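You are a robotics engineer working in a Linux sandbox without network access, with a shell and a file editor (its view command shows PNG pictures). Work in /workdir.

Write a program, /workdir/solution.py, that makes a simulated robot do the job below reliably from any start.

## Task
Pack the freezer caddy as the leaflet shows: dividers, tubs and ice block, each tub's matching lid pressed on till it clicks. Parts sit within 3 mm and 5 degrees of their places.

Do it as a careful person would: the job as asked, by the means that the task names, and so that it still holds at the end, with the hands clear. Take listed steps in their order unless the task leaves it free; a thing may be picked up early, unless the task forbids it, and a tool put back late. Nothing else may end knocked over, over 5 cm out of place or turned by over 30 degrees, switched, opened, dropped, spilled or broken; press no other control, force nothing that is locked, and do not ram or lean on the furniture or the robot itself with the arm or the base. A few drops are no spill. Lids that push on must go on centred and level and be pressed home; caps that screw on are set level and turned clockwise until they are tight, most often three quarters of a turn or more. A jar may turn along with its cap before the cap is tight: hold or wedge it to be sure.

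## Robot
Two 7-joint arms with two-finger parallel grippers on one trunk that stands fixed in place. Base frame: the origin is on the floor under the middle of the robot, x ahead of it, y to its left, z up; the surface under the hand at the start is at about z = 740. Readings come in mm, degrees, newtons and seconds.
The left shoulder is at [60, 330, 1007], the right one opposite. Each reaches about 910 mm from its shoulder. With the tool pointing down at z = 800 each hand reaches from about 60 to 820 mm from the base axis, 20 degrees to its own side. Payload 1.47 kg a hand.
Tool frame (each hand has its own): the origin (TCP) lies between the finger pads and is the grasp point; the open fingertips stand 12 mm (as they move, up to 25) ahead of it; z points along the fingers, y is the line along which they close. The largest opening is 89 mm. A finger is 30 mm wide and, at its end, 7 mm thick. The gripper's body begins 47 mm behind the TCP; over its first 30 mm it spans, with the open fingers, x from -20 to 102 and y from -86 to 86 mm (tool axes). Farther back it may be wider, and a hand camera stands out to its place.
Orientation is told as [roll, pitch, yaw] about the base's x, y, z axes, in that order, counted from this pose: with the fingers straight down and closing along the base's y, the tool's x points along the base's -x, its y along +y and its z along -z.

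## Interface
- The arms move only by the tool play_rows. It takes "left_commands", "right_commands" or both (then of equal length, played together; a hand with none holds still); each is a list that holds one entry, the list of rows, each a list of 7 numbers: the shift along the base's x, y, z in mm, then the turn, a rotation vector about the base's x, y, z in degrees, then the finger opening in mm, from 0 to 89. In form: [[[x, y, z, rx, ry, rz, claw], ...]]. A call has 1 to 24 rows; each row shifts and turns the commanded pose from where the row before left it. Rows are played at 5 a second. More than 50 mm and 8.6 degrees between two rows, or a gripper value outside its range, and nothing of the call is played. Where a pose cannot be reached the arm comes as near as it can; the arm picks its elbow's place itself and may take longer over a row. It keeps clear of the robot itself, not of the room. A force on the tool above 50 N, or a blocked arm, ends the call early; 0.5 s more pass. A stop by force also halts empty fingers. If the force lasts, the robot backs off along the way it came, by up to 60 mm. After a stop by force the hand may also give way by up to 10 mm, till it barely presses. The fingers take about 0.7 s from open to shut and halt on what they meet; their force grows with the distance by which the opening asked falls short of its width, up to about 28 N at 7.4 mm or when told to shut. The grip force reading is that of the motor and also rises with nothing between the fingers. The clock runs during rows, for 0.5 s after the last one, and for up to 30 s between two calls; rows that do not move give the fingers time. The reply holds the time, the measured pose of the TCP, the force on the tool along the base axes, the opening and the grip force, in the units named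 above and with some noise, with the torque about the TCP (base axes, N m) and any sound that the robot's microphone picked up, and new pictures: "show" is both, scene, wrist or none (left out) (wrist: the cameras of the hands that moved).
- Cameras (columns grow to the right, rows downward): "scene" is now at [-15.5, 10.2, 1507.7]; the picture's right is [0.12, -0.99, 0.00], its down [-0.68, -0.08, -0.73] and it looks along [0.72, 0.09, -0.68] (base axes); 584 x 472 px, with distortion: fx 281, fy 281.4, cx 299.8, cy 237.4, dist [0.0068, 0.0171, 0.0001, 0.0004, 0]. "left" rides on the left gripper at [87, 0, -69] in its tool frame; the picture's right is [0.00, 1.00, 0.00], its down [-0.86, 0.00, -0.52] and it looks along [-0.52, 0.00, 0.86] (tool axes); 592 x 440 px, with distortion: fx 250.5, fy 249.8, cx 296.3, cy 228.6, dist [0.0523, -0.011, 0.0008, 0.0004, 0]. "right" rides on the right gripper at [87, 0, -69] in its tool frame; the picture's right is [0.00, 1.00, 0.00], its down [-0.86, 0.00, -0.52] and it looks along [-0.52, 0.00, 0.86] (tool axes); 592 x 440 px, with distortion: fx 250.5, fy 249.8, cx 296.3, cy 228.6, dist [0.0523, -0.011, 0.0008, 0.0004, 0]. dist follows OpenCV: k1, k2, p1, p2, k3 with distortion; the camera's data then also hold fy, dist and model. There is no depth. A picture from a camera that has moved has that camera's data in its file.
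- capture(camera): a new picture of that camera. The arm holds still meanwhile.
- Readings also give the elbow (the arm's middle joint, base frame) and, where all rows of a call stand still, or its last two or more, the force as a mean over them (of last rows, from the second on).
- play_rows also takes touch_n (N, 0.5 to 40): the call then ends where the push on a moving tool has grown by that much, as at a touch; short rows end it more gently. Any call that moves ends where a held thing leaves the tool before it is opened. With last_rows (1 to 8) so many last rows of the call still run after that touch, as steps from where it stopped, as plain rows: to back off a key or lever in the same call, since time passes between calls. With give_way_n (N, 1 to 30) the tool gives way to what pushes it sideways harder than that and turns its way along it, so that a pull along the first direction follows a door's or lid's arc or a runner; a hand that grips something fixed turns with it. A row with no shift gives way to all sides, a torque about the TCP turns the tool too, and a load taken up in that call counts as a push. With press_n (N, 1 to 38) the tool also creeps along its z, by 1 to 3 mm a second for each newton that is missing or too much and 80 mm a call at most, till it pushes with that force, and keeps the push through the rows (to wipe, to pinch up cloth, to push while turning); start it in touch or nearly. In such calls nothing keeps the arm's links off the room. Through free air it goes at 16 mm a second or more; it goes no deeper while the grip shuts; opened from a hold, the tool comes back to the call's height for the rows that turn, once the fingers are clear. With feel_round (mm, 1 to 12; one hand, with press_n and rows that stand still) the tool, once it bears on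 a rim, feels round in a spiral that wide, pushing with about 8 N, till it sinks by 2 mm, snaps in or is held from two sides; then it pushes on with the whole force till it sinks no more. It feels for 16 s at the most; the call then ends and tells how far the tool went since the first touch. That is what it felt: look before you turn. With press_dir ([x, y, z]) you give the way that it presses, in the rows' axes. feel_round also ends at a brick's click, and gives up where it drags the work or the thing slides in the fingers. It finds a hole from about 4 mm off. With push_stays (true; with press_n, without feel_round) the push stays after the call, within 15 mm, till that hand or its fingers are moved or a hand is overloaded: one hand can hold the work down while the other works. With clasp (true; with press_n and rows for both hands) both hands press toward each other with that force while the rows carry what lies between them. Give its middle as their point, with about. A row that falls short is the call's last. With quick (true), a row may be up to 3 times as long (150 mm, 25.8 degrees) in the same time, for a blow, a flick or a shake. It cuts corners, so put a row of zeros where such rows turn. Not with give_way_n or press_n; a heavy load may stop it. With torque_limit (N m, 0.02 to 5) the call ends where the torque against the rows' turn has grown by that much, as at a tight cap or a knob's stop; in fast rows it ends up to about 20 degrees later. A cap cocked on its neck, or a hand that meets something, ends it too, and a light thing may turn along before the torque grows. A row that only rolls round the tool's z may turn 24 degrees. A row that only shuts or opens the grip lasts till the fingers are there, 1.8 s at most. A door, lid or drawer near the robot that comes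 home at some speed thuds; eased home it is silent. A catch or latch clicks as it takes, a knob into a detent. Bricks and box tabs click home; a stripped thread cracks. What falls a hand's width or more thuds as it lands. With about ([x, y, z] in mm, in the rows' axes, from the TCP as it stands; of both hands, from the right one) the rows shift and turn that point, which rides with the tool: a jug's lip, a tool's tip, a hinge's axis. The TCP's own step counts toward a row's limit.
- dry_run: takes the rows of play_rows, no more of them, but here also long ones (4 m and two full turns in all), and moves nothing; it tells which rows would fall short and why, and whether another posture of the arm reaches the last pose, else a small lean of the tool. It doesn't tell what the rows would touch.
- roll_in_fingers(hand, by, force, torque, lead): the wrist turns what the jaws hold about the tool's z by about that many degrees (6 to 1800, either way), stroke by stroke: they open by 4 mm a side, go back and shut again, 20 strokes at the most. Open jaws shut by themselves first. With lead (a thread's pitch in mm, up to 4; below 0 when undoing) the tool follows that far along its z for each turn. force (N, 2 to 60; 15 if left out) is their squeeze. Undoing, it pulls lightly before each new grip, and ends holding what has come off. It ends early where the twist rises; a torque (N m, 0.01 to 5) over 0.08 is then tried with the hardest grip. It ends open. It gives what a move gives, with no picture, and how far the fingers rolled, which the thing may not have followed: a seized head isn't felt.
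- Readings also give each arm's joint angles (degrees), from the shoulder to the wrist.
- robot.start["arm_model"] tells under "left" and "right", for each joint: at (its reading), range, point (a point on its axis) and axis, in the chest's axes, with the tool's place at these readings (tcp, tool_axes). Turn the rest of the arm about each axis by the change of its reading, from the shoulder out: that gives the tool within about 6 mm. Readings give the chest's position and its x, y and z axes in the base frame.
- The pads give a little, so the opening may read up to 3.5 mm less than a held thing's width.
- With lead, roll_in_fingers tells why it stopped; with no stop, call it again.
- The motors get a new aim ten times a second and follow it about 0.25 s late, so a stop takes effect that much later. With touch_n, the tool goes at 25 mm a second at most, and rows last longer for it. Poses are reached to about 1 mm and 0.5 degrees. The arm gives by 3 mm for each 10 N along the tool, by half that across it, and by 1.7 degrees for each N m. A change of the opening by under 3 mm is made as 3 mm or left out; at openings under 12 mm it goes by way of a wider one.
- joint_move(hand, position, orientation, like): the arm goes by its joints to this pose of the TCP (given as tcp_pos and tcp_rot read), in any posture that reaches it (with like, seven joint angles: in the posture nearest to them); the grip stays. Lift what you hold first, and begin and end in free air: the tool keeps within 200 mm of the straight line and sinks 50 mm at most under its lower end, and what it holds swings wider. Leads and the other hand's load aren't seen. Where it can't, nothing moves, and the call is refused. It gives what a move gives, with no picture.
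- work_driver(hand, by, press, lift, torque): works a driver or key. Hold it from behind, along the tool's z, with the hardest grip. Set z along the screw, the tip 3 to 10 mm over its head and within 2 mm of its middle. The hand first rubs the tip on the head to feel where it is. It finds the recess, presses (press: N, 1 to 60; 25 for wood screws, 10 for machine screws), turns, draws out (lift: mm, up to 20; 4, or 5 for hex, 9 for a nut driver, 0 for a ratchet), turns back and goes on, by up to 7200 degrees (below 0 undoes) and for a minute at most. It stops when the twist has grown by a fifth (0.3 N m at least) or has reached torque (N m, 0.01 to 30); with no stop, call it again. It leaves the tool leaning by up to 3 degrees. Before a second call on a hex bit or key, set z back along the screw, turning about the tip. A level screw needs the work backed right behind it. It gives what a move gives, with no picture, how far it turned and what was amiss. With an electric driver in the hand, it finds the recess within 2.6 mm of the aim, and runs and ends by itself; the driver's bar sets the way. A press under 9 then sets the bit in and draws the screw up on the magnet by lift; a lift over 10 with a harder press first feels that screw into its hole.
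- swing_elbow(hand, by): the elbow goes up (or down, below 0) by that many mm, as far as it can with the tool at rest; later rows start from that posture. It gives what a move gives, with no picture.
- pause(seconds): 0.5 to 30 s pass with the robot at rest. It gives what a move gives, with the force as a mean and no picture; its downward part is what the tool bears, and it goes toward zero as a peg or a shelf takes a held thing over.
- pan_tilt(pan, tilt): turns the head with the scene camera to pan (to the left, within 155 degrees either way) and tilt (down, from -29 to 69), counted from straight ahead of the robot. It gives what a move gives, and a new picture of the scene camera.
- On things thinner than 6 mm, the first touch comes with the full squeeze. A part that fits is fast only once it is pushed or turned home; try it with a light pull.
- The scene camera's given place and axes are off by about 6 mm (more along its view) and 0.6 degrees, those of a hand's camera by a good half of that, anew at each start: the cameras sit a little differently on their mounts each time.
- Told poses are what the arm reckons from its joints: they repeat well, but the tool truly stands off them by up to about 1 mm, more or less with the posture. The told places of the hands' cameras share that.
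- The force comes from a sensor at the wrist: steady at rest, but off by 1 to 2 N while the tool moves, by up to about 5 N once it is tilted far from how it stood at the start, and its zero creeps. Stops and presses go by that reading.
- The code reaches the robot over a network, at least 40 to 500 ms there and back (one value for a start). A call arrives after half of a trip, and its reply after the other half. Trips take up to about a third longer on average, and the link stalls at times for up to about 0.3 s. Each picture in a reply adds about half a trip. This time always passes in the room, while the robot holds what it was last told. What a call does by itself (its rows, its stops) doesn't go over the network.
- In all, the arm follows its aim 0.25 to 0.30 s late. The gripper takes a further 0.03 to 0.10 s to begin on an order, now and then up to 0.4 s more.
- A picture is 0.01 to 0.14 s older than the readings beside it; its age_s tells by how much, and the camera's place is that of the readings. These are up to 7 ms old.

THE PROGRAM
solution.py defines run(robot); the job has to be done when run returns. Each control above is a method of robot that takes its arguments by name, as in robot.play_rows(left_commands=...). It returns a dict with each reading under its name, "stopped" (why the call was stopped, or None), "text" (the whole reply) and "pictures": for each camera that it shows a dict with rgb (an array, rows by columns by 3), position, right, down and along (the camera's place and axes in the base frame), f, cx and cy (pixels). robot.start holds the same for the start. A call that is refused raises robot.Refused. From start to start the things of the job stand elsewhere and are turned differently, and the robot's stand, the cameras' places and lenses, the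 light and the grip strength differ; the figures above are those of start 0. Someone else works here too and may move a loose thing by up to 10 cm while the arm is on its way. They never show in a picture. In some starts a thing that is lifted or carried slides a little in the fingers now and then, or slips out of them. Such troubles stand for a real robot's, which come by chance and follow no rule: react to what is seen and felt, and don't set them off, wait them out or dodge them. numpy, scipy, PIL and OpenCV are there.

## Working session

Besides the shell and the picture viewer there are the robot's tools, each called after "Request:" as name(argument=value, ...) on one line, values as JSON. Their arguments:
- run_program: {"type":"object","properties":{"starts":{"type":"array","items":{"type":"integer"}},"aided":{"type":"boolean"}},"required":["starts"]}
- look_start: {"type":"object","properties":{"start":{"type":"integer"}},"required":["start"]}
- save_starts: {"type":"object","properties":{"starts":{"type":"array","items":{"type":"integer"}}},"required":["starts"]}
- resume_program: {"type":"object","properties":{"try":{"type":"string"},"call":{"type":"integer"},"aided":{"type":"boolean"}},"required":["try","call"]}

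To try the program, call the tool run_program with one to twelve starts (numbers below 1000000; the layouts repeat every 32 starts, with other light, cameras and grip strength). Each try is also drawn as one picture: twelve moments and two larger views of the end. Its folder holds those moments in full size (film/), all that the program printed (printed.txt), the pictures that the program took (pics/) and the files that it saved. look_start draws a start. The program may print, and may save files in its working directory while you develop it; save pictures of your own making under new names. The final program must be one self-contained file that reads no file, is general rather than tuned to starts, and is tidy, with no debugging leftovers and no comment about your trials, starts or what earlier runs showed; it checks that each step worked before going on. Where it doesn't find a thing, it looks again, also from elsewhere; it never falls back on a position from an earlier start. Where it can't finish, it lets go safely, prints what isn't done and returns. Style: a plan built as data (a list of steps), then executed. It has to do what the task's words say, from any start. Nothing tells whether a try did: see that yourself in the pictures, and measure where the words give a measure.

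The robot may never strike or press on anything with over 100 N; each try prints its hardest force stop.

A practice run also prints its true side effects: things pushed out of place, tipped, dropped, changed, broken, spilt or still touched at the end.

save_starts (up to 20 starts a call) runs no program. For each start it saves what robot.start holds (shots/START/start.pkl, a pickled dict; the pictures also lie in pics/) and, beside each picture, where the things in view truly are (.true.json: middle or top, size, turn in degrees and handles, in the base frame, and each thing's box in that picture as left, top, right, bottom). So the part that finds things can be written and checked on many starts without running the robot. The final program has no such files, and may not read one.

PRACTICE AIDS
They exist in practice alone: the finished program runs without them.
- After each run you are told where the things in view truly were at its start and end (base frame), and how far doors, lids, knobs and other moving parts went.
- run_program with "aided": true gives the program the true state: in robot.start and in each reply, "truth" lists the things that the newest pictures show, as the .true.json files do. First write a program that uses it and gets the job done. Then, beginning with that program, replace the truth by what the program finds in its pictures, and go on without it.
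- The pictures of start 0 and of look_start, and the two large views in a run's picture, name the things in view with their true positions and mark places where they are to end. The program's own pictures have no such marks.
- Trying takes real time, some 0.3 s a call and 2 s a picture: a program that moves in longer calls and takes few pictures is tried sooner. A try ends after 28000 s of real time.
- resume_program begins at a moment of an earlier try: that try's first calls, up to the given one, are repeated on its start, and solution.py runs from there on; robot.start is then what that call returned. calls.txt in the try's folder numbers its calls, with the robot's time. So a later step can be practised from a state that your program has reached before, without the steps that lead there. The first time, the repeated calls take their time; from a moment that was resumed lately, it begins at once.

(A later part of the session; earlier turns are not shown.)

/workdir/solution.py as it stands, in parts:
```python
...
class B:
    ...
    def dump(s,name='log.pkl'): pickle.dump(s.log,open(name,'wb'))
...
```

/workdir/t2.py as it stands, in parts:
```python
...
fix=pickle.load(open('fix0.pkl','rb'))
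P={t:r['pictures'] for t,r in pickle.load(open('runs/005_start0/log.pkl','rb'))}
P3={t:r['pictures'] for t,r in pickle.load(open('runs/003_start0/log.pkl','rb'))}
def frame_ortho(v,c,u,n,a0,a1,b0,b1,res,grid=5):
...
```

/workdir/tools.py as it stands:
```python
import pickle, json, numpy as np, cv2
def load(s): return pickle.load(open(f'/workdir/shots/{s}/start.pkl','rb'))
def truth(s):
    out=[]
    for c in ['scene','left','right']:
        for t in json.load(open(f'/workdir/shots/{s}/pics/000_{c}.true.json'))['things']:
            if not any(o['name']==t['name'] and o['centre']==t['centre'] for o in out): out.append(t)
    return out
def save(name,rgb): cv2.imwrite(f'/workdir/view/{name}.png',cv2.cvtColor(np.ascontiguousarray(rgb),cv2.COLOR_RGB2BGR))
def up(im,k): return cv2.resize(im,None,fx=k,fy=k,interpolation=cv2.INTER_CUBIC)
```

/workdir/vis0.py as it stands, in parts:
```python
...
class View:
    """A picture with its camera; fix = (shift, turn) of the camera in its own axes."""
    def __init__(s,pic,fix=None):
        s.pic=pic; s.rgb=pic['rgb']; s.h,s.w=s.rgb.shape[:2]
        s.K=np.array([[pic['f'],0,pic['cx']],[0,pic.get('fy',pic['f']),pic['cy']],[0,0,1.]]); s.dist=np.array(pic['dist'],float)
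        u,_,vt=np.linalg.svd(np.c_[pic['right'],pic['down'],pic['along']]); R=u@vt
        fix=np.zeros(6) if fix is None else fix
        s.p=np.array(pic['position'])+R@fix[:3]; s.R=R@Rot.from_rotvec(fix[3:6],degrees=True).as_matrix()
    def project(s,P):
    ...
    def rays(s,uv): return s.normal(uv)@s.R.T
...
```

Request:
run_program(starts=[0])

```text
start 0: the program ran to its end; ended at 59 s after 28 calls; force stops 0; side effects: none; picture: runs/006_start0/film.png
truly, at the start (base frame, mm): freezer caddy middle [584.0, 62.0, 758.0], turned -89.0 degrees; long divider middle [785.0, 57.0, 762.0], turned -84.0 degrees; short divider middle [706.0, 127.0, 762.0], turned -84.0 degrees; short divider middle [721.0, -28.0, 762.0], turned -84.0 degrees; short divider middle [757.0, -25.0, 762.0], turned -84.0 degrees; frozen tomato tub middle [672.0, 365.0, 772.0], turned -90.0 degrees; frozen tomato tub middle [589.0, 456.0, 772.0], turned 0.0 degrees; frozen tomato tub middle [781.0, 257.0, 772.0], turned 4.0 degrees; frozen broth tub middle [579.0, 366.0, 772.0], turned -90.0 degrees; frozen spinach tub middle [671.0, 274.0, 772.0], turned -90.0 degrees; frozen spinach tub middle [768.0, 374.0, 772.0], turned 65.0 degrees; frozen broth tub middle [702.0, 469.0, 772.0], turned -119.0 degrees; ice block middle [566.0, 277.0, 776.0], turned -16.0 degrees; tub lid middle [741.0, -348.0, 750.0], turned -60.0 degrees; tub lid middle [734.0, -178.0, 750.0], turned 27.0 degrees; tub lid middle [745.0, -261.0, 750.0], turned -91.0 degrees
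truly, at the end (base frame, mm): freezer caddy middle [584.0, 62.0, 758.0], turned -89.0 degrees; long divider middle [785.0, 57.0, 762.0], turned -84.0 degrees; short divider middle [706.0, 127.0, 762.0], turned -84.0 degrees; short divider middle [721.0, -28.0, 762.0], turned -84.0 degrees; short divider middle [757.0, -25.0, 762.0], turned -84.0 degrees; frozen tomato tub middle [672.0, 365.0, 772.0], turned -90.0 degrees; frozen tomato tub middle [589.0, 456.0, 772.0], turned 0.0 degrees; frozen tomato tub middle [781.0, 257.0, 772.0], turned 4.0 degrees; frozen broth tub middle [579.0, 366.0, 772.0], turned -90.0 degrees; frozen spinach tub middle [671.0, 274.0, 772.0], turned -90.0 degrees; frozen spinach tub middle [768.0, 374.0, 772.0], turned 65.0 degrees; frozen broth tub middle [702.0, 469.0, 772.0], turned -119.0 degrees; ice block middle [566.0, 277.0, 776.0], turned -16.0 degrees; tub lid middle [741.0, -348.0, 750.0], turned -60.0 degrees; tub lid middle [734.0, -178.0, 750.0], turned 27.0 degrees; tub lid middle [745.0, -261.0, 750.0], turned -91.0 degrees
3.1, 31.6, 49.0, -101.2]
floor right t 42.8 [619.2, -238.5, 768.8] [-0.2, -0.1, -89.7] F [-0.1, -0.5, 0.6] T [0.07, 0.01, 0.0] gap 0.0 21.9 stop stopped in row 19 (right hand): the force on the tool changed by as much as was asked; the commanded pose now lies on the row's line, as far along as the tool got ["stopped in row 19 (right hand): the force on the tool changed by as much as was asked; the commanded pose now lies on the row's line, as far along as the tool got"]
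x right t 44.0 at [ 619.7 -199.8  830.5] [0.1, 0.0, -89.9] err [-0.3  0.2  0.5] [ 0.  -0.1  0.1] F [-0.3, -0.3, 0.0] gap 0.0 22.2 stop None J [47.5, 35.9, -40.9, 100.4, 28.2, 54.3, -95.0]
x right t 45.2 at [ 670.2 -136.1  789.5] [0.0, -0.1, -89.9] err [ 0.2 -1.1 -0.5] [-0.1 -0.   0.1] F [0.0, -0.6, 0.2] gap 0.0 22.9 stop None J [42.9, 51.1, -35.9, 80.6, 32.1, 58.7, -89.7]
rim right t 49.4 [670.0, -135.5, 775.1] [0.1, 0.0, -89.8] F [-0.3, -0.2, 0.7] T [0.03, -0.02, 0.0] gap 0.0 22.4 stop stopped in row 18 (right hand): the force on the tool changed by as much as was asked; the commanded pose now lies on the row's line, as far along as the tool got ["stopped in row 18 (right hand): the force on the tool changed by as much as was asked; the commanded pose now lies on the row's line, as far along as the tool got"]
x right t 50.6 at [ 669.9 -134.5  849.8] [0.0, 0.1, -90.3] err [-0.1  0.5 -0.2] [ 0.1 -0.  -0.3] F [-0.3, -0.2, 0.2] gap 0.0 22.1 stop None J [42.8, 45.9, -36.6, 78.5, 28.3, 64.8, -87.1]
x right t 52.0 at [584.2  -1.4 850.2] [0.1, 0.0, -90.1] err [ 0.2 -1.4  0.2] [-0.  -0.1 -0.1] F [0.2, -0.6, 0.2] gap 0.0 22.7 stop None J [59.2, 41.0, -36.3, 86.4, 26.2, 61.2, -73.0]
x right t 53.1 at [584.1   1.3 785.4] [-0.2, 0.0, -89.9] err [0.1 1.3 0.4] [-0.   0.2  0.1] F [0.0, 0.0, 0.7] gap 0.0 22.3 stop None J [58.1, 47.1, -34.0, 87.4, 30.1, 55.0, -75.0]
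caddyfloor right t 57.5 [584.2, 1.2, 768.9] [-0.2, 0.0, -89.9] F [-0.5, -0.2, 0.7] T [0.02, -0.04, 0.01] gap 0.0 22.3 stop stopped in row 19 (right hand): the force on the tool changed by as much as was asked; the commanded pose now lies on the row's line, as far along as the tool got ["stopped in row 19 (right hand): the force on the tool changed by as much as was asked; the commanded pose now lies on the row's line, as far along as the tool got"]
x right t 58.9 at [ 5.835e+02 -4.000e-01  9.008e+02] [-0.1, 0.0, -89.9] err [-0.5 -0.4  0.8] [-0.   0.1  0.1] F [-0.4, -0.3, 0.2] gap 0.0 22.1 stop None J [59.7, 38.0, -38.1, 82.6, 24.3, 67.8, -71.8]
```

```bash
cd /workdir; cat > t4.py <<'E'
from t2 import *
L=pickle.load(open('runs/006_start0/log.pkl','rb')); P={t:r for t,r in L}
X,Y,Z=np.eye(3); ims=[]
for t,dx in(('side',-15),('side2',-15),('side3',-40)):
    r=P[t]; v=View(r['pictures']['right'],fix['right']); p=np.array(r['left_tcp_pos'])
    ims.append(frame_ortho(v,p+[dx,0,0],-Y,Z,-100,100,-30,90,.25))
ims.append(cv2.resize(P['side']['pictures']['right']['rgb'][::-1,::-1],(800,480)))
save('a',np.vstack([np.hstack(ims[:2]),np.hstack(ims[2:])]))
# leaflet corners by triangulation
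def tri(obs):
    A=np.zeros((3,3));b=np.zeros(3)
    for v,uv in obs:
        d=v.rays([uv])[0]; d/=np.linalg.norm(d); M=np.eye(3)-np.outer(d,d); A+=M;b+=M@v.p
    return np.linalg.solve(A,b)
V={t:View(P3[t]['left'],fix['left']) for t in('leaf','leaf2','leaf3','leaf4')}
f=lambda x,y:(591-(x/2.4-.3),439-((y%1056)/2.4-.3))
print('bottom left',tri([(V['leaf'],f(360,677)),(V['leaf2'],f(385,806)),(V['leaf4'],f(152,1712))]))
print('bottom right',tri([(V['leaf'],f(1060,675)),(V['leaf3'],f(1020,1863)),(V['leaf4'],f(1269,1708))]))
print('6 top-left',tri([(V['leaf'],f(543,376)),(V['leaf2'],f(653,381)),(V['leaf3'],f(296,1434)),(V['leaf4'],f(466,1259))]))
print('3 top-left',tri([(V['leaf'],f(707,233)),(V['leaf2'],f(873,196)),(V['leaf3'],f(531,1253))]))
E
python3 t4.py
```

```text
bottom left [832.14176482 257.61520508 745.56052443]
bottom right [ 835.00628318 -162.55691088  743.56724498]
6 top-left [924.45906719 150.04377893 902.89522315]
3 top-left [967.94313032  48.99865976 978.45577321]
```

View /workdir/view/a.png

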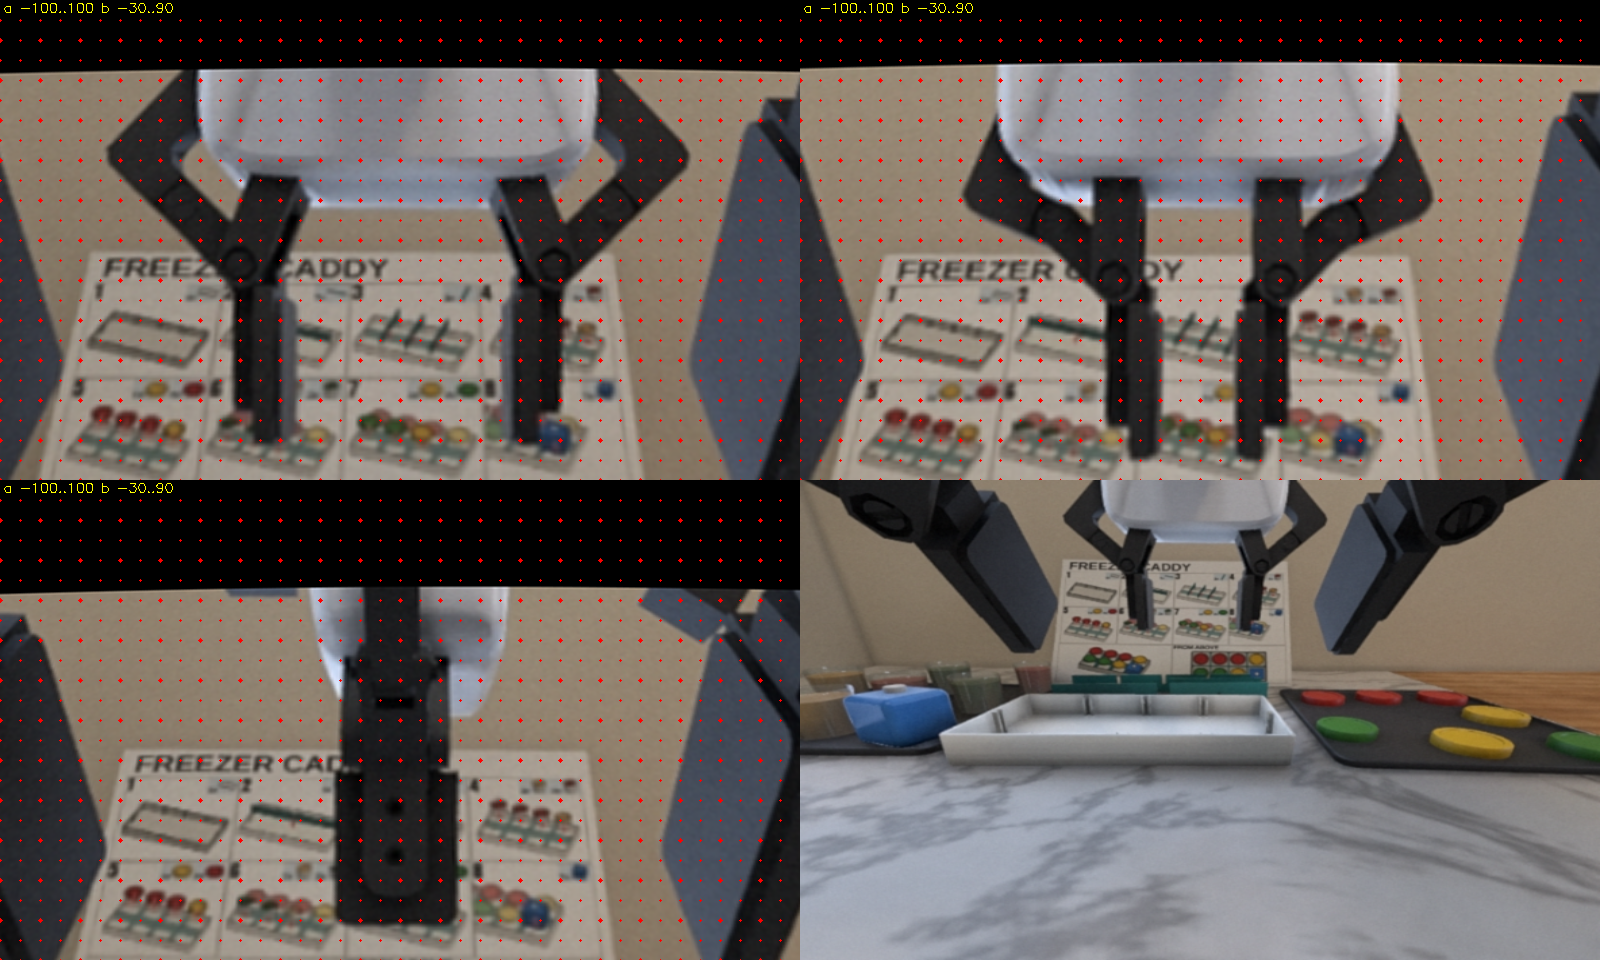

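```bash
cd /workdir
mkdir -p src; cat > src/a_geometry.py <<'E'
"""Packs the freezer caddy as its leaflet shows: dividers, tubs, lids and ice block.

Lengths are in mm, angles in degrees and forces in N.
"""
import itertools
from dataclasses import dataclass

import cv2
import numpy as np
from scipy.optimize import least_squares
from scipy.spatial.transform import Rotation

# ---------------------------------------------------------------- geometry

X, Y, Z = np.eye(3)
FINGERS_DOWN = np.diag([-1.0, 1.0, -1.0])
CAMERA_IN_TOOL = np.array([87.0, 0.0, -69.0])
CAMERA_TILT = 31.0              # tilt of the tool at which its camera looks straight down
TABLE = 740.0
FLOOR = TABLE + 4.0             # inside the trays, the rack and the caddy
CLEAR = TABLE + 78.0            # above everything that stands on the table


class Trouble(Exception):
    """A step did not go as it should."""


def turn(vector):
    """The matrix of a rotation vector."""
    return cv2.Rodrigues(np.radians(np.asarray(vector, float)))[0]


def turn_vector(matrix):
    return Rotation.from_matrix(matrix).as_rotvec(degrees=True)


def unit(v):
    return v / np.maximum(np.linalg.norm(v, axis=-1, keepdims=True), 1e-9)


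def wrap(angle, period=360.0):
    return (angle + period / 2) % period - period / 2


def heading(v):
    return float(np.degrees(np.arctan2(v[1], v[0])))


def flat_distance(a, b):
    return float(np.hypot(a[0] - b[0], a[1] - b[1]))


class Pose:
    """A frame: its origin p and its axes, the columns of R."""

    def __init__(self, p=(0, 0, 0), R=np.eye(3)):
        self.p, self.R = np.array(p, float), np.array(R, float)

    def __matmul__(self, other):
        return Pose(self.world(other.p), self.R @ other.R)

    def inverse(self):
        return Pose(-self.p @ self.R, self.R.T)

    def world(self, points):
        return np.asarray(points, float) @ self.R.T + self.p

    def local(self, points):
        return (np.asarray(points, float) - self.p) @ self.R

    def shifted(self, by):
        return Pose(self.p + by, self.R)

    def nudged(self, x):
        """Shifted by x[:3] and turned by x[3:], both in its own axes."""
        return self @ Pose(x[:3], turn(x[3:]))

    @property
    def yaw(self):
        return heading(self.R[:, 0])


def upright(p, yaw=0.0):
    return Pose(p, turn(Z * yaw))


def tool_axes(yaw, tilt=0.0):
    """Fingers down, turned by yaw, with the camera's side raised by tilt."""
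    return turn(Z * yaw) @ turn(Y * tilt) @ FINGERS_DOWN


def camera_over(point, yaw, tilt=CAMERA_TILT):
    """The tool pose that brings the hand's camera to this point."""
    R = tool_axes(yaw, tilt)
    return Pose(point - R @ CAMERA_IN_TOOL, R)


def fingertip(gap):
    """How far the fingertips stand ahead of the TCP; they ride on 55 mm links."""
    return float(np.sqrt(55.0 ** 2 - (gap / 2 - 9.0) ** 2) - 29.75)


def corners(xs, ys, zs):
    return np.array(list(itertools.product(xs, ys, zs)), float)


def circle(radius, z=0.0, count=24):
    a = np.arange(count) * 2 * np.pi / count
    return np.c_[radius * np.cos(a), radius * np.sin(a), np.full(count, float(z))]


def gripper_hulls(gap):
    """Convex pieces of the gripper, in the tool frame."""
    tip, half = fingertip(gap), gap / 2
    finger = [corners((-15, 15), (half, half + 7), (tip, tip - 39)),
              corners((-9, 9), (half, half + 13), (tip - 7, tip - 40)),
              np.r_[corners((-15, 15), (half + 3, half + 18), (tip - 37,)),
                    corners((-15, 15), (14, half + 48), (tip - 72,))]]
    return finger + [hull * (1, -1, 1) for hull in finger] + [corners((-24, 24), (-50, 50), (-43, -80))]


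E
cat > src/b_vision.py <<'E'
# ---------------------------------------------------------------- pictures

HUES = {"red": (5, 17), "yellow": (42, 13), "green": (103, 34), "teal": (184, 19), "blue": (215, 13)}


class View:
    """A picture of a hand's camera, with the camera's corrected place."""

    def __init__(self, picture, tool, gap, mount=np.zeros(6), white=np.ones(3)):
        self.rgb = picture["rgb"].astype(np.float32) / np.float32(white)
        self.K = np.array([[picture["f"], 0, picture["cx"]],
                           [0, picture.get("fy", picture["f"]), picture["cy"]], [0, 0, 1.0]])
        self.dist = np.array(picture.get("dist", np.zeros(5)), float)
        u, _, vt = np.linalg.svd(np.c_[picture["right"], picture["down"], picture["along"]])
        self.told = Pose(picture["position"], u @ vt)
        self.tool, self.gap = tool, gap
        self.maps = {}
        self.remount(mount)

    def remount(self, mount):
        self.camera = self.told.nudged(mount)
        self.free = np.zeros(self.rgb.shape[:2], np.uint8)
        self.free[3:-3, 3:-3] = 1
        self.free = self.without([self.tool.world(hull) for hull in gripper_hulls(self.gap)])

    def without(self, hulls):
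        """The mask of usable pixels, less those that the convex hulls cover."""
        covered = np.zeros_like(self.free)
        for hull in hulls:
            cv2.fillConvexPoly(covered, cv2.convexHull(np.int32(np.round(self.project(hull)))), 1)
        return self.free & (1 - cv2.dilate(covered, np.ones((7, 7), np.uint8)))

    def project(self, points):
        q = self.camera.local(points)
        xy = q[..., :2] / np.maximum(q[..., 2:], 1e-3)
        k1, k2, p1, p2, k3 = self.dist
        r = np.minimum((xy * xy).sum(-1), 3.0)
        x, y = np.clip(xy[..., 0], -20, 20), np.clip(xy[..., 1], -20, 20)
        gain = 1 + r * (k1 + r * (k2 + r * k3))
        return np.stack([self.K[0, 0] * (x * gain + 2 * p1 * x * y + p2 * (r + 2 * x * x)) + self.K[0, 2],
                         self.K[1, 1] * (y * gain + 2 * p2 * x * y + p1 * (r + 2 * y * y)) + self.K[1, 2]], -1)

    def channel(self, name):
        """A map in which things of that colour stand out; "white" is brightness."""
        if name not in self.maps:
            r, g, b = cv2.split(cv2.GaussianBlur(self.rgb, (0, 0), 0.7))
            self.maps[name] = {"red": lambda: r - (g + b) / 2, "yellow": lambda: (r + g) / 2 - b,
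                               "green": lambda: 1.5 * (g - 0.35 * r - 0.65 * b),
                               "teal": lambda: np.minimum(g, b) - r, "blue": lambda: b - (r + g) / 2,
                               "white": lambda: 80 * np.log((r + g + b) / 3 + 20)}[name]()
        return self.maps[name]

    def coloured(self, name):
        """How surely each pixel has that colour, from 0 to 1."""
        if "hsv" not in self.maps:
            self.maps["hsv"] = cv2.cvtColor(cv2.GaussianBlur(self.rgb, (0, 0), 1.0), cv2.COLOR_RGB2HSV)
        hue, saturation, value = cv2.split(self.maps["hsv"])
        middle, width = HUES[name]
        least = {"green": 0.17, "teal": 0.2}.get(name, 0.3)
        return (np.clip((width - np.abs(wrap(hue - middle))) / 4 + 0.5, 0, 1)
                * np.clip((saturation * value / (value + 5) - least) / 0.15, 0, 1)).astype(np.float32)


def sample(image, pixels):
    pixels = np.asarray(pixels, np.float32)
    if pixels.ndim == 2:
        return sample(image, pixels[None])[0]
    return cv2.remap(image, pixels[..., 0], pixels[..., 1], cv2.INTER_LINEAR)


class Grid:
    """A level raster, on which pictures are laid out as seen from above."""

    def __init__(self, middle, reach, step):
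        self.step, self.low = step, np.asarray(middle[:2], float) - reach
        line = np.arange(0, 2 * reach, step)
        self.xy = self.low + np.stack(np.meshgrid(line, line), -1)

    def lay(self, view, image, z):
        """The image on the plane at height z, and where on that plane the view sees."""
        pixels = view.project(np.dstack([self.xy, np.full(self.xy.shape[:2], z)]))
        return sample(image, pixels), sample(view.free, pixels) > 0

    def point(self, column, row, z):
        return np.r_[self.low + self.step * np.array([column, row]), z]


# ---------------------------------------------------------------- camera mounts

def texture_matches(views, half=14, search=10):
    """Pairs of views with the rays in which both see the same patches of the table."""
    grid = Grid(np.mean([view.tool.p for view in views], 0), 280, 1.2)
    layers = []
    for view in views:
        layer, seen = grid.lay(view, view.channel("white"), TABLE)
        inner = cv2.erode(np.uint8(seen), np.ones((2 * (half + search) + 1,) * 2, np.uint8), borderValue=0)
        layers.append((cv2.GaussianBlur(layer, (0, 0), 1.0) - cv2.GaussianBlur(layer, (0, 0), 6), inner > 0))
    matches, wide = [], half + search
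    for a, b in itertools.combinations(range(len(views)), 2):
        pairs = []
        for i, j in 20 * np.argwhere((layers[a][1] & layers[b][1])[::20, ::20]):
            patch = layers[a][0][i - half:i + half + 1, j - half:j + half + 1]
            if patch.std() < 0.5:
                continue
            score = cv2.matchTemplate(layers[b][0][i - wide:i + wide + 1, j - wide:j + wide + 1],
                                      patch, cv2.TM_CCOEFF_NORMED)
            _, best, _, (column, row) = cv2.minMaxLoc(score)
            if best < 0.8 or not 0 < min(column, row) <= max(column, row) < 2 * search:
                continue
            w = score[row - 1:row + 2, column - 1:column + 2]
            cross = (w[0, 0] + w[2, 2] - w[0, 2] - w[2, 0]) / 4
            bend = np.array([[w[1, 0] - 2 * best + w[1, 2], cross], [cross, w[0, 1] - 2 * best + w[2, 1]]])
            if np.linalg.eigvalsh(bend)[1] < -0.02:
                fine = np.linalg.solve(bend, [(w[1, 0] - w[1, 2]) / 2, (w[0, 1] - w[2, 1]) / 2])
                pairs.append((grid.point(j, i, TABLE),
                              grid.point(j + column - search + fine[0], i + row - search + fine[1], TABLE)))
        if pairs:
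            here, there = np.array(pairs).transpose(1, 0, 2)
            matches.append((a, b, views[a].camera.local(here), views[b].camera.local(there)))
    return matches


def find_mount(views):
    """How the camera truly sits on the hand: the correction with which all views agree on the table."""
    def on_table(camera, rays):
        d = rays @ camera.R.T
        return camera.p[:2] + d[:, :2] * (TABLE - camera.p[2]) / d[:, 2:]

    def misses(x):
        cameras = [view.told.nudged(x) for view in views]
        return np.concatenate([(on_table(cameras[a], here) - on_table(cameras[b], there)).ravel()
                               for a, b, here, there in matches] + [x / (8, 8, 12, 1, 1, 1)])

    mount = np.zeros(6)
    for scale in (1.5, 0.5):
        matches = texture_matches(views)
        if len(matches) < len(views):
            return None
        mount = least_squares(misses, mount, loss="cauchy", f_scale=scale).x
        for view in views:
            view.remount(mount)
    return mount if np.median(np.abs(misses(mount))) < 0.7 else None


# ---------------------------------------------------------------- outlines

@dataclass
class Edges:
    """Points on a thing's rounded edges, each between two faces with the normals side and top."""
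    points: np.ndarray
    along: np.ndarray
    side: np.ndarray
    top: np.ndarray
    rounding: float
    colour: str
    least: float = 1.5          # the faintest step in the colour that counts, for each pixel

    def outline(self, eye):
        """The points that are on the outline as seen from eye, and their outward normals."""
        out = unit(np.cross(self.along, eye - self.points))
        out *= np.sign((out * (self.side + self.top)).sum(1))[:, None]
        on = ((out * self.side).sum(1) >= 0) & ((out * self.top).sum(1) >= -0.02)
        inner = self.points - self.rounding * (self.side + self.top)
        return (inner + self.rounding * out)[on], self.along[on], out[on]


def box_edges(size, rounding, colour, pitch, margin=4.0, top_only=False):
    """The edges of a box that stands on the origin."""
    half, rows = np.array(size) / 2, []
    for k, (i, j) in enumerate(((1, 2), (0, 2), (0, 1))):
        reach = max(half[k] - margin, 0.0)
        for t, si, sj in itertools.product(np.linspace(-reach, reach, int(2 * reach / pitch) + 1), (-1, 1), (-1, 1)):
            if not top_only or (j == 2 and sj > 0):
                along, side, top = np.eye(3)[k], si * np.eye(3)[i], sj * np.eye(3)[j]
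                rows.append((t * along + (side + top) * half + Z * half[2], along, side, top))
    return Edges(*np.array(rows).transpose(1, 0, 2), rounding, colour)


def ring_edges(radius, levels, rounding, colour, count=64):
    """Level circles round the origin; each level is (z, 1 for a top edge, -1 for a foot, 0 for a bare disc)."""
    side = np.tile(circle(1, 0, count), (len(levels), 1))
    z, facing = np.repeat(np.array(levels, float), count, 0).T
    return Edges(radius * side + np.outer(z, Z), np.cross(Z, side), side, np.outer(facing, Z), rounding, colour)


@dataclass
class Fit:
    pose: Pose
    support: float              # the share of the outline in sight that lies on an edge
    count: int                  # the number of points on an edge
    doubt: np.ndarray           # how far the pose may be off, in its own axes


def edge_points(view, free, edges, pose, reach):
    """Searches the picture across the outline; gives the edges found and the number of points in sight."""
    points, along, out = edges.outline(pose.local(view.camera.p))
    if not len(points):
        return None, 0
    pixels = view.project(pose.world(points))
    tangent = unit(view.project(pose.world(points + 0.2 * along)) - pixels)
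    normal = tangent[:, ::-1] * (1, -1)
    scale = ((view.project(pose.world(points + 0.2 * out)) - pixels) * normal).sum(1) / 0.2
    normal *= np.sign(scale)[:, None]
    seen = sample(free, pixels) > 0
    if not seen.any():
        return None, 0
    points, pixels, tangent, normal = points[seen], pixels[seen], tangent[seen], normal[seen]
    span = max(reach * np.median(np.abs(scale[seen])), 2.0)
    steps = np.arange(-np.ceil(span) - 1, np.ceil(span) + 1.1, 0.5)
    line = pixels[:, None] + normal[:, None] * steps[:, None]
    profile = sum(sample(view.channel(edges.colour), line + k * tangent[:, None]) for k in (-1.5, 0, 1.5)) / 3
    fall = (profile[:, :-4] - profile[:, 4:]) / 2 * (sample(free, line)[:, 2:-2] > 0)
    steps, rows = steps[2:-2], np.arange(len(points))
    best = np.clip((fall * np.exp(-0.5 * (steps / span) ** 2)).argmax(1), 1, len(steps) - 2)
    for _ in range(3):
        best = np.clip(best + np.argmax([fall[rows, best + k] for k in (-1, 0, 1)], 0) - 1, 1, len(steps) - 2)
    before, peak, after = (fall[rows, best + k] for k in (-1, 0, 1))
    good = (peak > max(edges.least, 0.2 * np.percentile(peak, 75))) & (peak >= before) & (peak >= after)
    offset = steps[best] + 0.25 * (before - after) / np.minimum(before - 2 * peak + after, -1e-6)
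    return (view, points[good], (pixels + normal * offset[:, None])[good], normal[good]), len(points)


def fit_outline(views, shape, guess, freedom, reaches=(6, 3, 1.5), hiding=()):
    """Moves a shape (a list of Edges) from the guess till its outline lies on the edges in the views.

    freedom tells how far the guess may be off along and about its own axes; hiding lists hulls in front.
    """
    freedom = np.array(freedom, float)
    basis = np.diag(freedom)[:, freedom > 0]
    masks = [view.without(hiding) for view in views]

    def misses(x):
        pose = guess.nudged(basis @ x)
        return np.concatenate([((view.project(pose.world(points)) - pixels) * normal).sum(1)
                               for view, points, pixels, normal in found])

    x = np.zeros(basis.shape[1])
    for reach in reaches:
        results = [edge_points(view, mask, edges, guess.nudged(basis @ x), reach)
                   for view, mask in zip(views, masks) for edges in shape]
        found = [result for result, count in results if count and len(result[1])]
        if sum(len(result[1]) for result in found) < 8:
            return Fit(guess, 0.0, 0, freedom)
        for _ in range(5):
            miss = misses(x)
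            slope = np.array([misses(x + 1e-3 * e) - miss for e in np.eye(len(x))]).T / 1e-3
            weight = 1 / (1 + (miss / max(0.5, 1.5 * np.median(np.abs(miss)))) ** 2)
            stiffness = slope.T @ (slope * weight[:, None]) + np.eye(len(x))
            x = x - np.linalg.solve(stiffness, slope.T @ (weight * miss) + x)
    count = int((np.abs(misses(x)) < 1.2).sum())
    doubt = np.sqrt(np.diag(basis @ np.linalg.inv(stiffness) @ basis.T))
    return Fit(guess.nudged(basis @ x), count / sum(n for _, n in results), count, doubt)


E
cat > src/d_arm.py <<'E'
# ---------------------------------------------------------------- arms

OPEN = 89.0
LONGEST_STRETCH = 641.0         # from the shoulder to the wrist, with the elbow a little bent


def swing_and_yaw(R):
    """Splits the tool's axes into a lean from the vertical (a rotation vector) and a yaw."""
    axis = np.cross(-Z, R[:, 2])
    swing = unit(axis) * np.degrees(np.arctan2(np.linalg.norm(axis), -R[2, 2]))
    return swing, heading((turn(-swing) @ R @ FINGERS_DOWN)[:, 0])


class Arm:
    """One arm with its gripper and camera. Keeps track of the commanded pose."""

    def __init__(self, body, side):
        self.body, self.side = body, side
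        self.sign = 1 if side == "left" else -1
        model = body.reading["arm_model"][side]
        self.shoulder = np.array(model["point"][0]) + body.reading["chest position"]
        self.aim, self.claw = self.pose, OPEN
        self.mount, self.white = np.zeros(6), np.ones(3)

    def read(self, name):
        return self.body.reading[f"{self.side}_{name}"]

    @property
    def pose(self):
        R = Rotation.from_euler("xyz", self.read("tcp_rot"), degrees=True).as_matrix()
        return Pose(self.read("tcp_pos"), R @ FINGERS_DOWN)

    @property
    def gap(self):
        return self.read("finger_gap")

    @property
    def force(self):
        return np.array(self.read("ft_force"))

    def stretch(self, pose):
        """The least distance from the shoulder at which the wrist can lie for this tool pose."""
        x, y, z = pose.local(self.shoulder)
        return float(np.hypot(np.hypot(x, y) - 76.0, z + 247.0))

    def twist(self, pose):
        """How far the last joint is from the middle of its range, counted like a yaw."""
        return wrap(heading(pose.local(self.shoulder)) + 180.0)

    def reaches(self, pose):
        return self.stretch(pose) < LONGEST_STRETCH and abs(self.twist(pose)) < 150

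    def path(self, start, twist, goal, step, pivot):
        """Poses from start to goal, with pivot (tool frame) on a straight line and the wrist not wound up."""
        (swing0, yaw0), (swing1, yaw1) = swing_and_yaw(start.R), swing_and_yaw(goal.R)
        a, b = start.world(pivot), goal.world(pivot)
        spin = wrap(yaw1 - yaw0)
        ahead = twist + spin - wrap(heading(goal.p - self.shoulder) - heading(start.p - self.shoulder))
        spin += 360 * round((self.twist(goal) - ahead) / 360) if abs(ahead) > 150 else 0
        angle = np.hypot(spin, np.linalg.norm(swing1 - swing0))
        length = np.linalg.norm(b - a) + np.radians(angle) * np.linalg.norm(pivot)
        count = int(np.ceil(max(length / step, angle / 8.0, 1e-6)))
        weights = np.r_[0.4, np.ones(count), 0.4] if step > 10 and count > 1 else np.ones(count)
        poses = []
        for t in np.cumsum(weights) / weights.sum():
            R = turn(swing0 + t * (swing1 - swing0)) @ tool_axes(yaw0 + t * spin)
            poses.append(Pose(a + t * (b - a) - R @ pivot, R))
        return poses

    def play(self, poses, **options):
        """Plays rows through the poses. Gives the reason for a stop, or None."""
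        for first in range(0, len(poses), 24):
            part = poses[first:first + 24]
            rows = [[*(b.p - a.p).tolist(), *turn_vector(b.R @ a.R.T).tolist(), float(self.claw)]
                    for a, b in zip([self.aim] + part, part)]
            reply = self.body.call("play_rows", **{f"{self.side}_commands": [rows]}, **options)
            self.aim = self.pose if reply["stopped"] else part[-1]
            if reply["stopped"]:
                return reply["stopped"]
        return None

    def move(self, *goals, step=45.0, pivot=np.zeros(3), touch=None):
        """Goes through the goals. With touch, tells whether it stopped on something; else it has to arrive."""
        poses, start = [], self.aim
        twist = self.sign * self.read("joint angles")[6]
        for goal in goals:
            poses += self.path(start, twist, goal, step, pivot)
            start, twist = goal, self.twist(goal)
        stopped = self.play(poses + [start], **({"touch_n": touch} if touch else {}))
        if stopped:
            if touch and "force" in stopped:
                return True
            raise Trouble(f"the {self.side} arm was {stopped}")
        here = self.pose
        shift, angle = here.p - start.p, turn_vector(here.R @ start.R.T)
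        if np.linalg.norm(shift) > 6 or np.linalg.norm(angle) > 2.5:
            self.aim = here
            raise Trouble(f"the {self.side} arm fell short by {np.linalg.norm(shift):.0f} mm "
                          f"and {np.linalg.norm(angle):.0f} degrees")
        if not touch:
            self.aim = Pose(start.p + 0.4 * shift, turn(0.4 * angle) @ start.R)
        return False

    def set_claw(self, opening):
        self.claw = opening
        self.play([self.aim] * 2)

    def look(self):
        picture = self.body.call("capture", camera=self.side)["pictures"][self.side]
        return View(picture, self.pose, self.gap, self.mount, self.white)

    def calibrate(self):
        """Finds the camera's mount and colour cast from views of the bare table before the robot."""
        stations = [(0, 0, 160, 45, 0), (0, 0, 160, 135, 0), (0, 0, 160, 225, 0), (0, 0, 160, 305, 0),
                    (0, 0, 130, 180, 25), (0, 40, 130, 90, 28), (-30, -20, 130, 90, -22), (0, -50, 100, 90, 0)]
        for x, y in ((390, 230), (340, 120)):
            views = []
            for dx, dy, height, yaw, tilt in stations:
                self.move(Pose((x + dx, self.sign * (y + dy), TABLE + height), tool_axes(self.sign * yaw, tilt)))
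                views.append(self.look())
            mount = find_mount(views)
            if mount is not None:
                pixels = np.concatenate([view.rgb[view.free > 0][::20] for view in views])
                grey = pixels[(np.ptp(pixels, axis=1) < 0.3 * pixels.max(1)) & (pixels.max(1) > 80)]
                self.mount, self.white = mount, np.median(grey / grey.mean(1, keepdims=True), 0)
                return
        raise Trouble(f"the {self.side} camera could not be calibrated")


class Body:
    """The robot, with its newest readings and what it has heard."""

    def __init__(self, robot):
        self.robot, self.reading = robot, dict(robot.start)
        self.clicks = 0
        self.left, self.right = Arm(self, "left"), Arm(self, "right")

    def call(self, control, **arguments):
        try:
            reply = getattr(self.robot, control)(**arguments)
        except self.robot.Refused as refusal:
            raise Trouble(f"{control} was refused: {refusal}")
        self.reading.update(reply)
        self.clicks += reply["text"].lower().count("click")
        return reply

    def other(self, arm):
        return self.right if arm is self.left else self.left


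E
cat > src/shim.py <<'E'


# ---- development shim (not part of the final program)
import pickle as _pickle, sys as _sys, traceback as _tb
_run = run
_LOG = []
class _Proxy:
    def __init__(s, r): s._r = r; s.start = r.start; s.Refused = r.Refused
    def __getattr__(s, n):
        f = getattr(s._r, n)
        def g(**k):
            r = f(**k)
            e = {a: b for a, b in r.items() if a != 'pictures'}
            e['pictures'] = {c: {a: b for a, b in p.items() if a != 'rgb'} for c, p in (r.get('pictures') or {}).items()}
            _LOG.append((n, k, e)); return r
        return g
_look = Arm.look
def _look2(self):
    v = _look(self); v.n = len(_LOG); _LOG[-1][2]['view'] = (self.side, self.mount, self.white); return v
Arm.look = _look2
_print = print
def print(*a): _print(f'[{len(_LOG)}]', *a)
def run(robot):
    np.set_printoptions(precision=2, suppress=True, linewidth=200)
    try: _run(_Proxy(robot))
    except Exception: _tb.print_exc(file=_sys.stdout)
    finally:
        _pickle.dump(_LOG, open('log.pkl', 'wb')); _print('\n' + '.' * 10 + '\n' * 1500)
E
cat > build.py <<'E'
import sys,glob
parts=sorted(glob.glob('/workdir/src/[a-z]_*.py'))
extra=[a for a in sys.argv[1:] if a.endswith('.py')]
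src=''.join(open(p).read() for p in parts)
open('/workdir/prog.py','w').write(src)
for e in extra: src+='\n\n'+open(e).read()
if 'final' not in sys.argv: src+=open('/workdir/src/shim.py').read()
open('/workdir/solution.py','w').write(src)
compile(src,'solution.py','exec'); print(len(src.split('\n')),'lines')
E
cat > exp1.py <<'E'
def run(robot):
    b=Body(robot)
    print(b.left.read('joint angles'),b.left.twist(b.left.pose),b.right.read('joint angles'),b.right.twist(b.right.pose))
    b.right.move(Pose((380,-400,1000),tool_axes(-90)))
    for a in (b.left,b.right):
        a.calibrate(); print(a.side,a.mount,a.white)
        for y in (100,280,430) if a.sign>0 else (-50,-230,-380):
            a.move(camera_over(np.array([610,y,1060.]),90*a.sign)); v=a.look(); print('survey',a.read('joint angles'),a.twist(a.pose))
        a.move(Pose((380,400*a.sign,1000),tool_axes(90*a.sign)))
E
python3 build.py exp1.py; df -h . | tail -1
```

```text
565 lines
/dev/vda        252G  1.6G   80G   2% /
```

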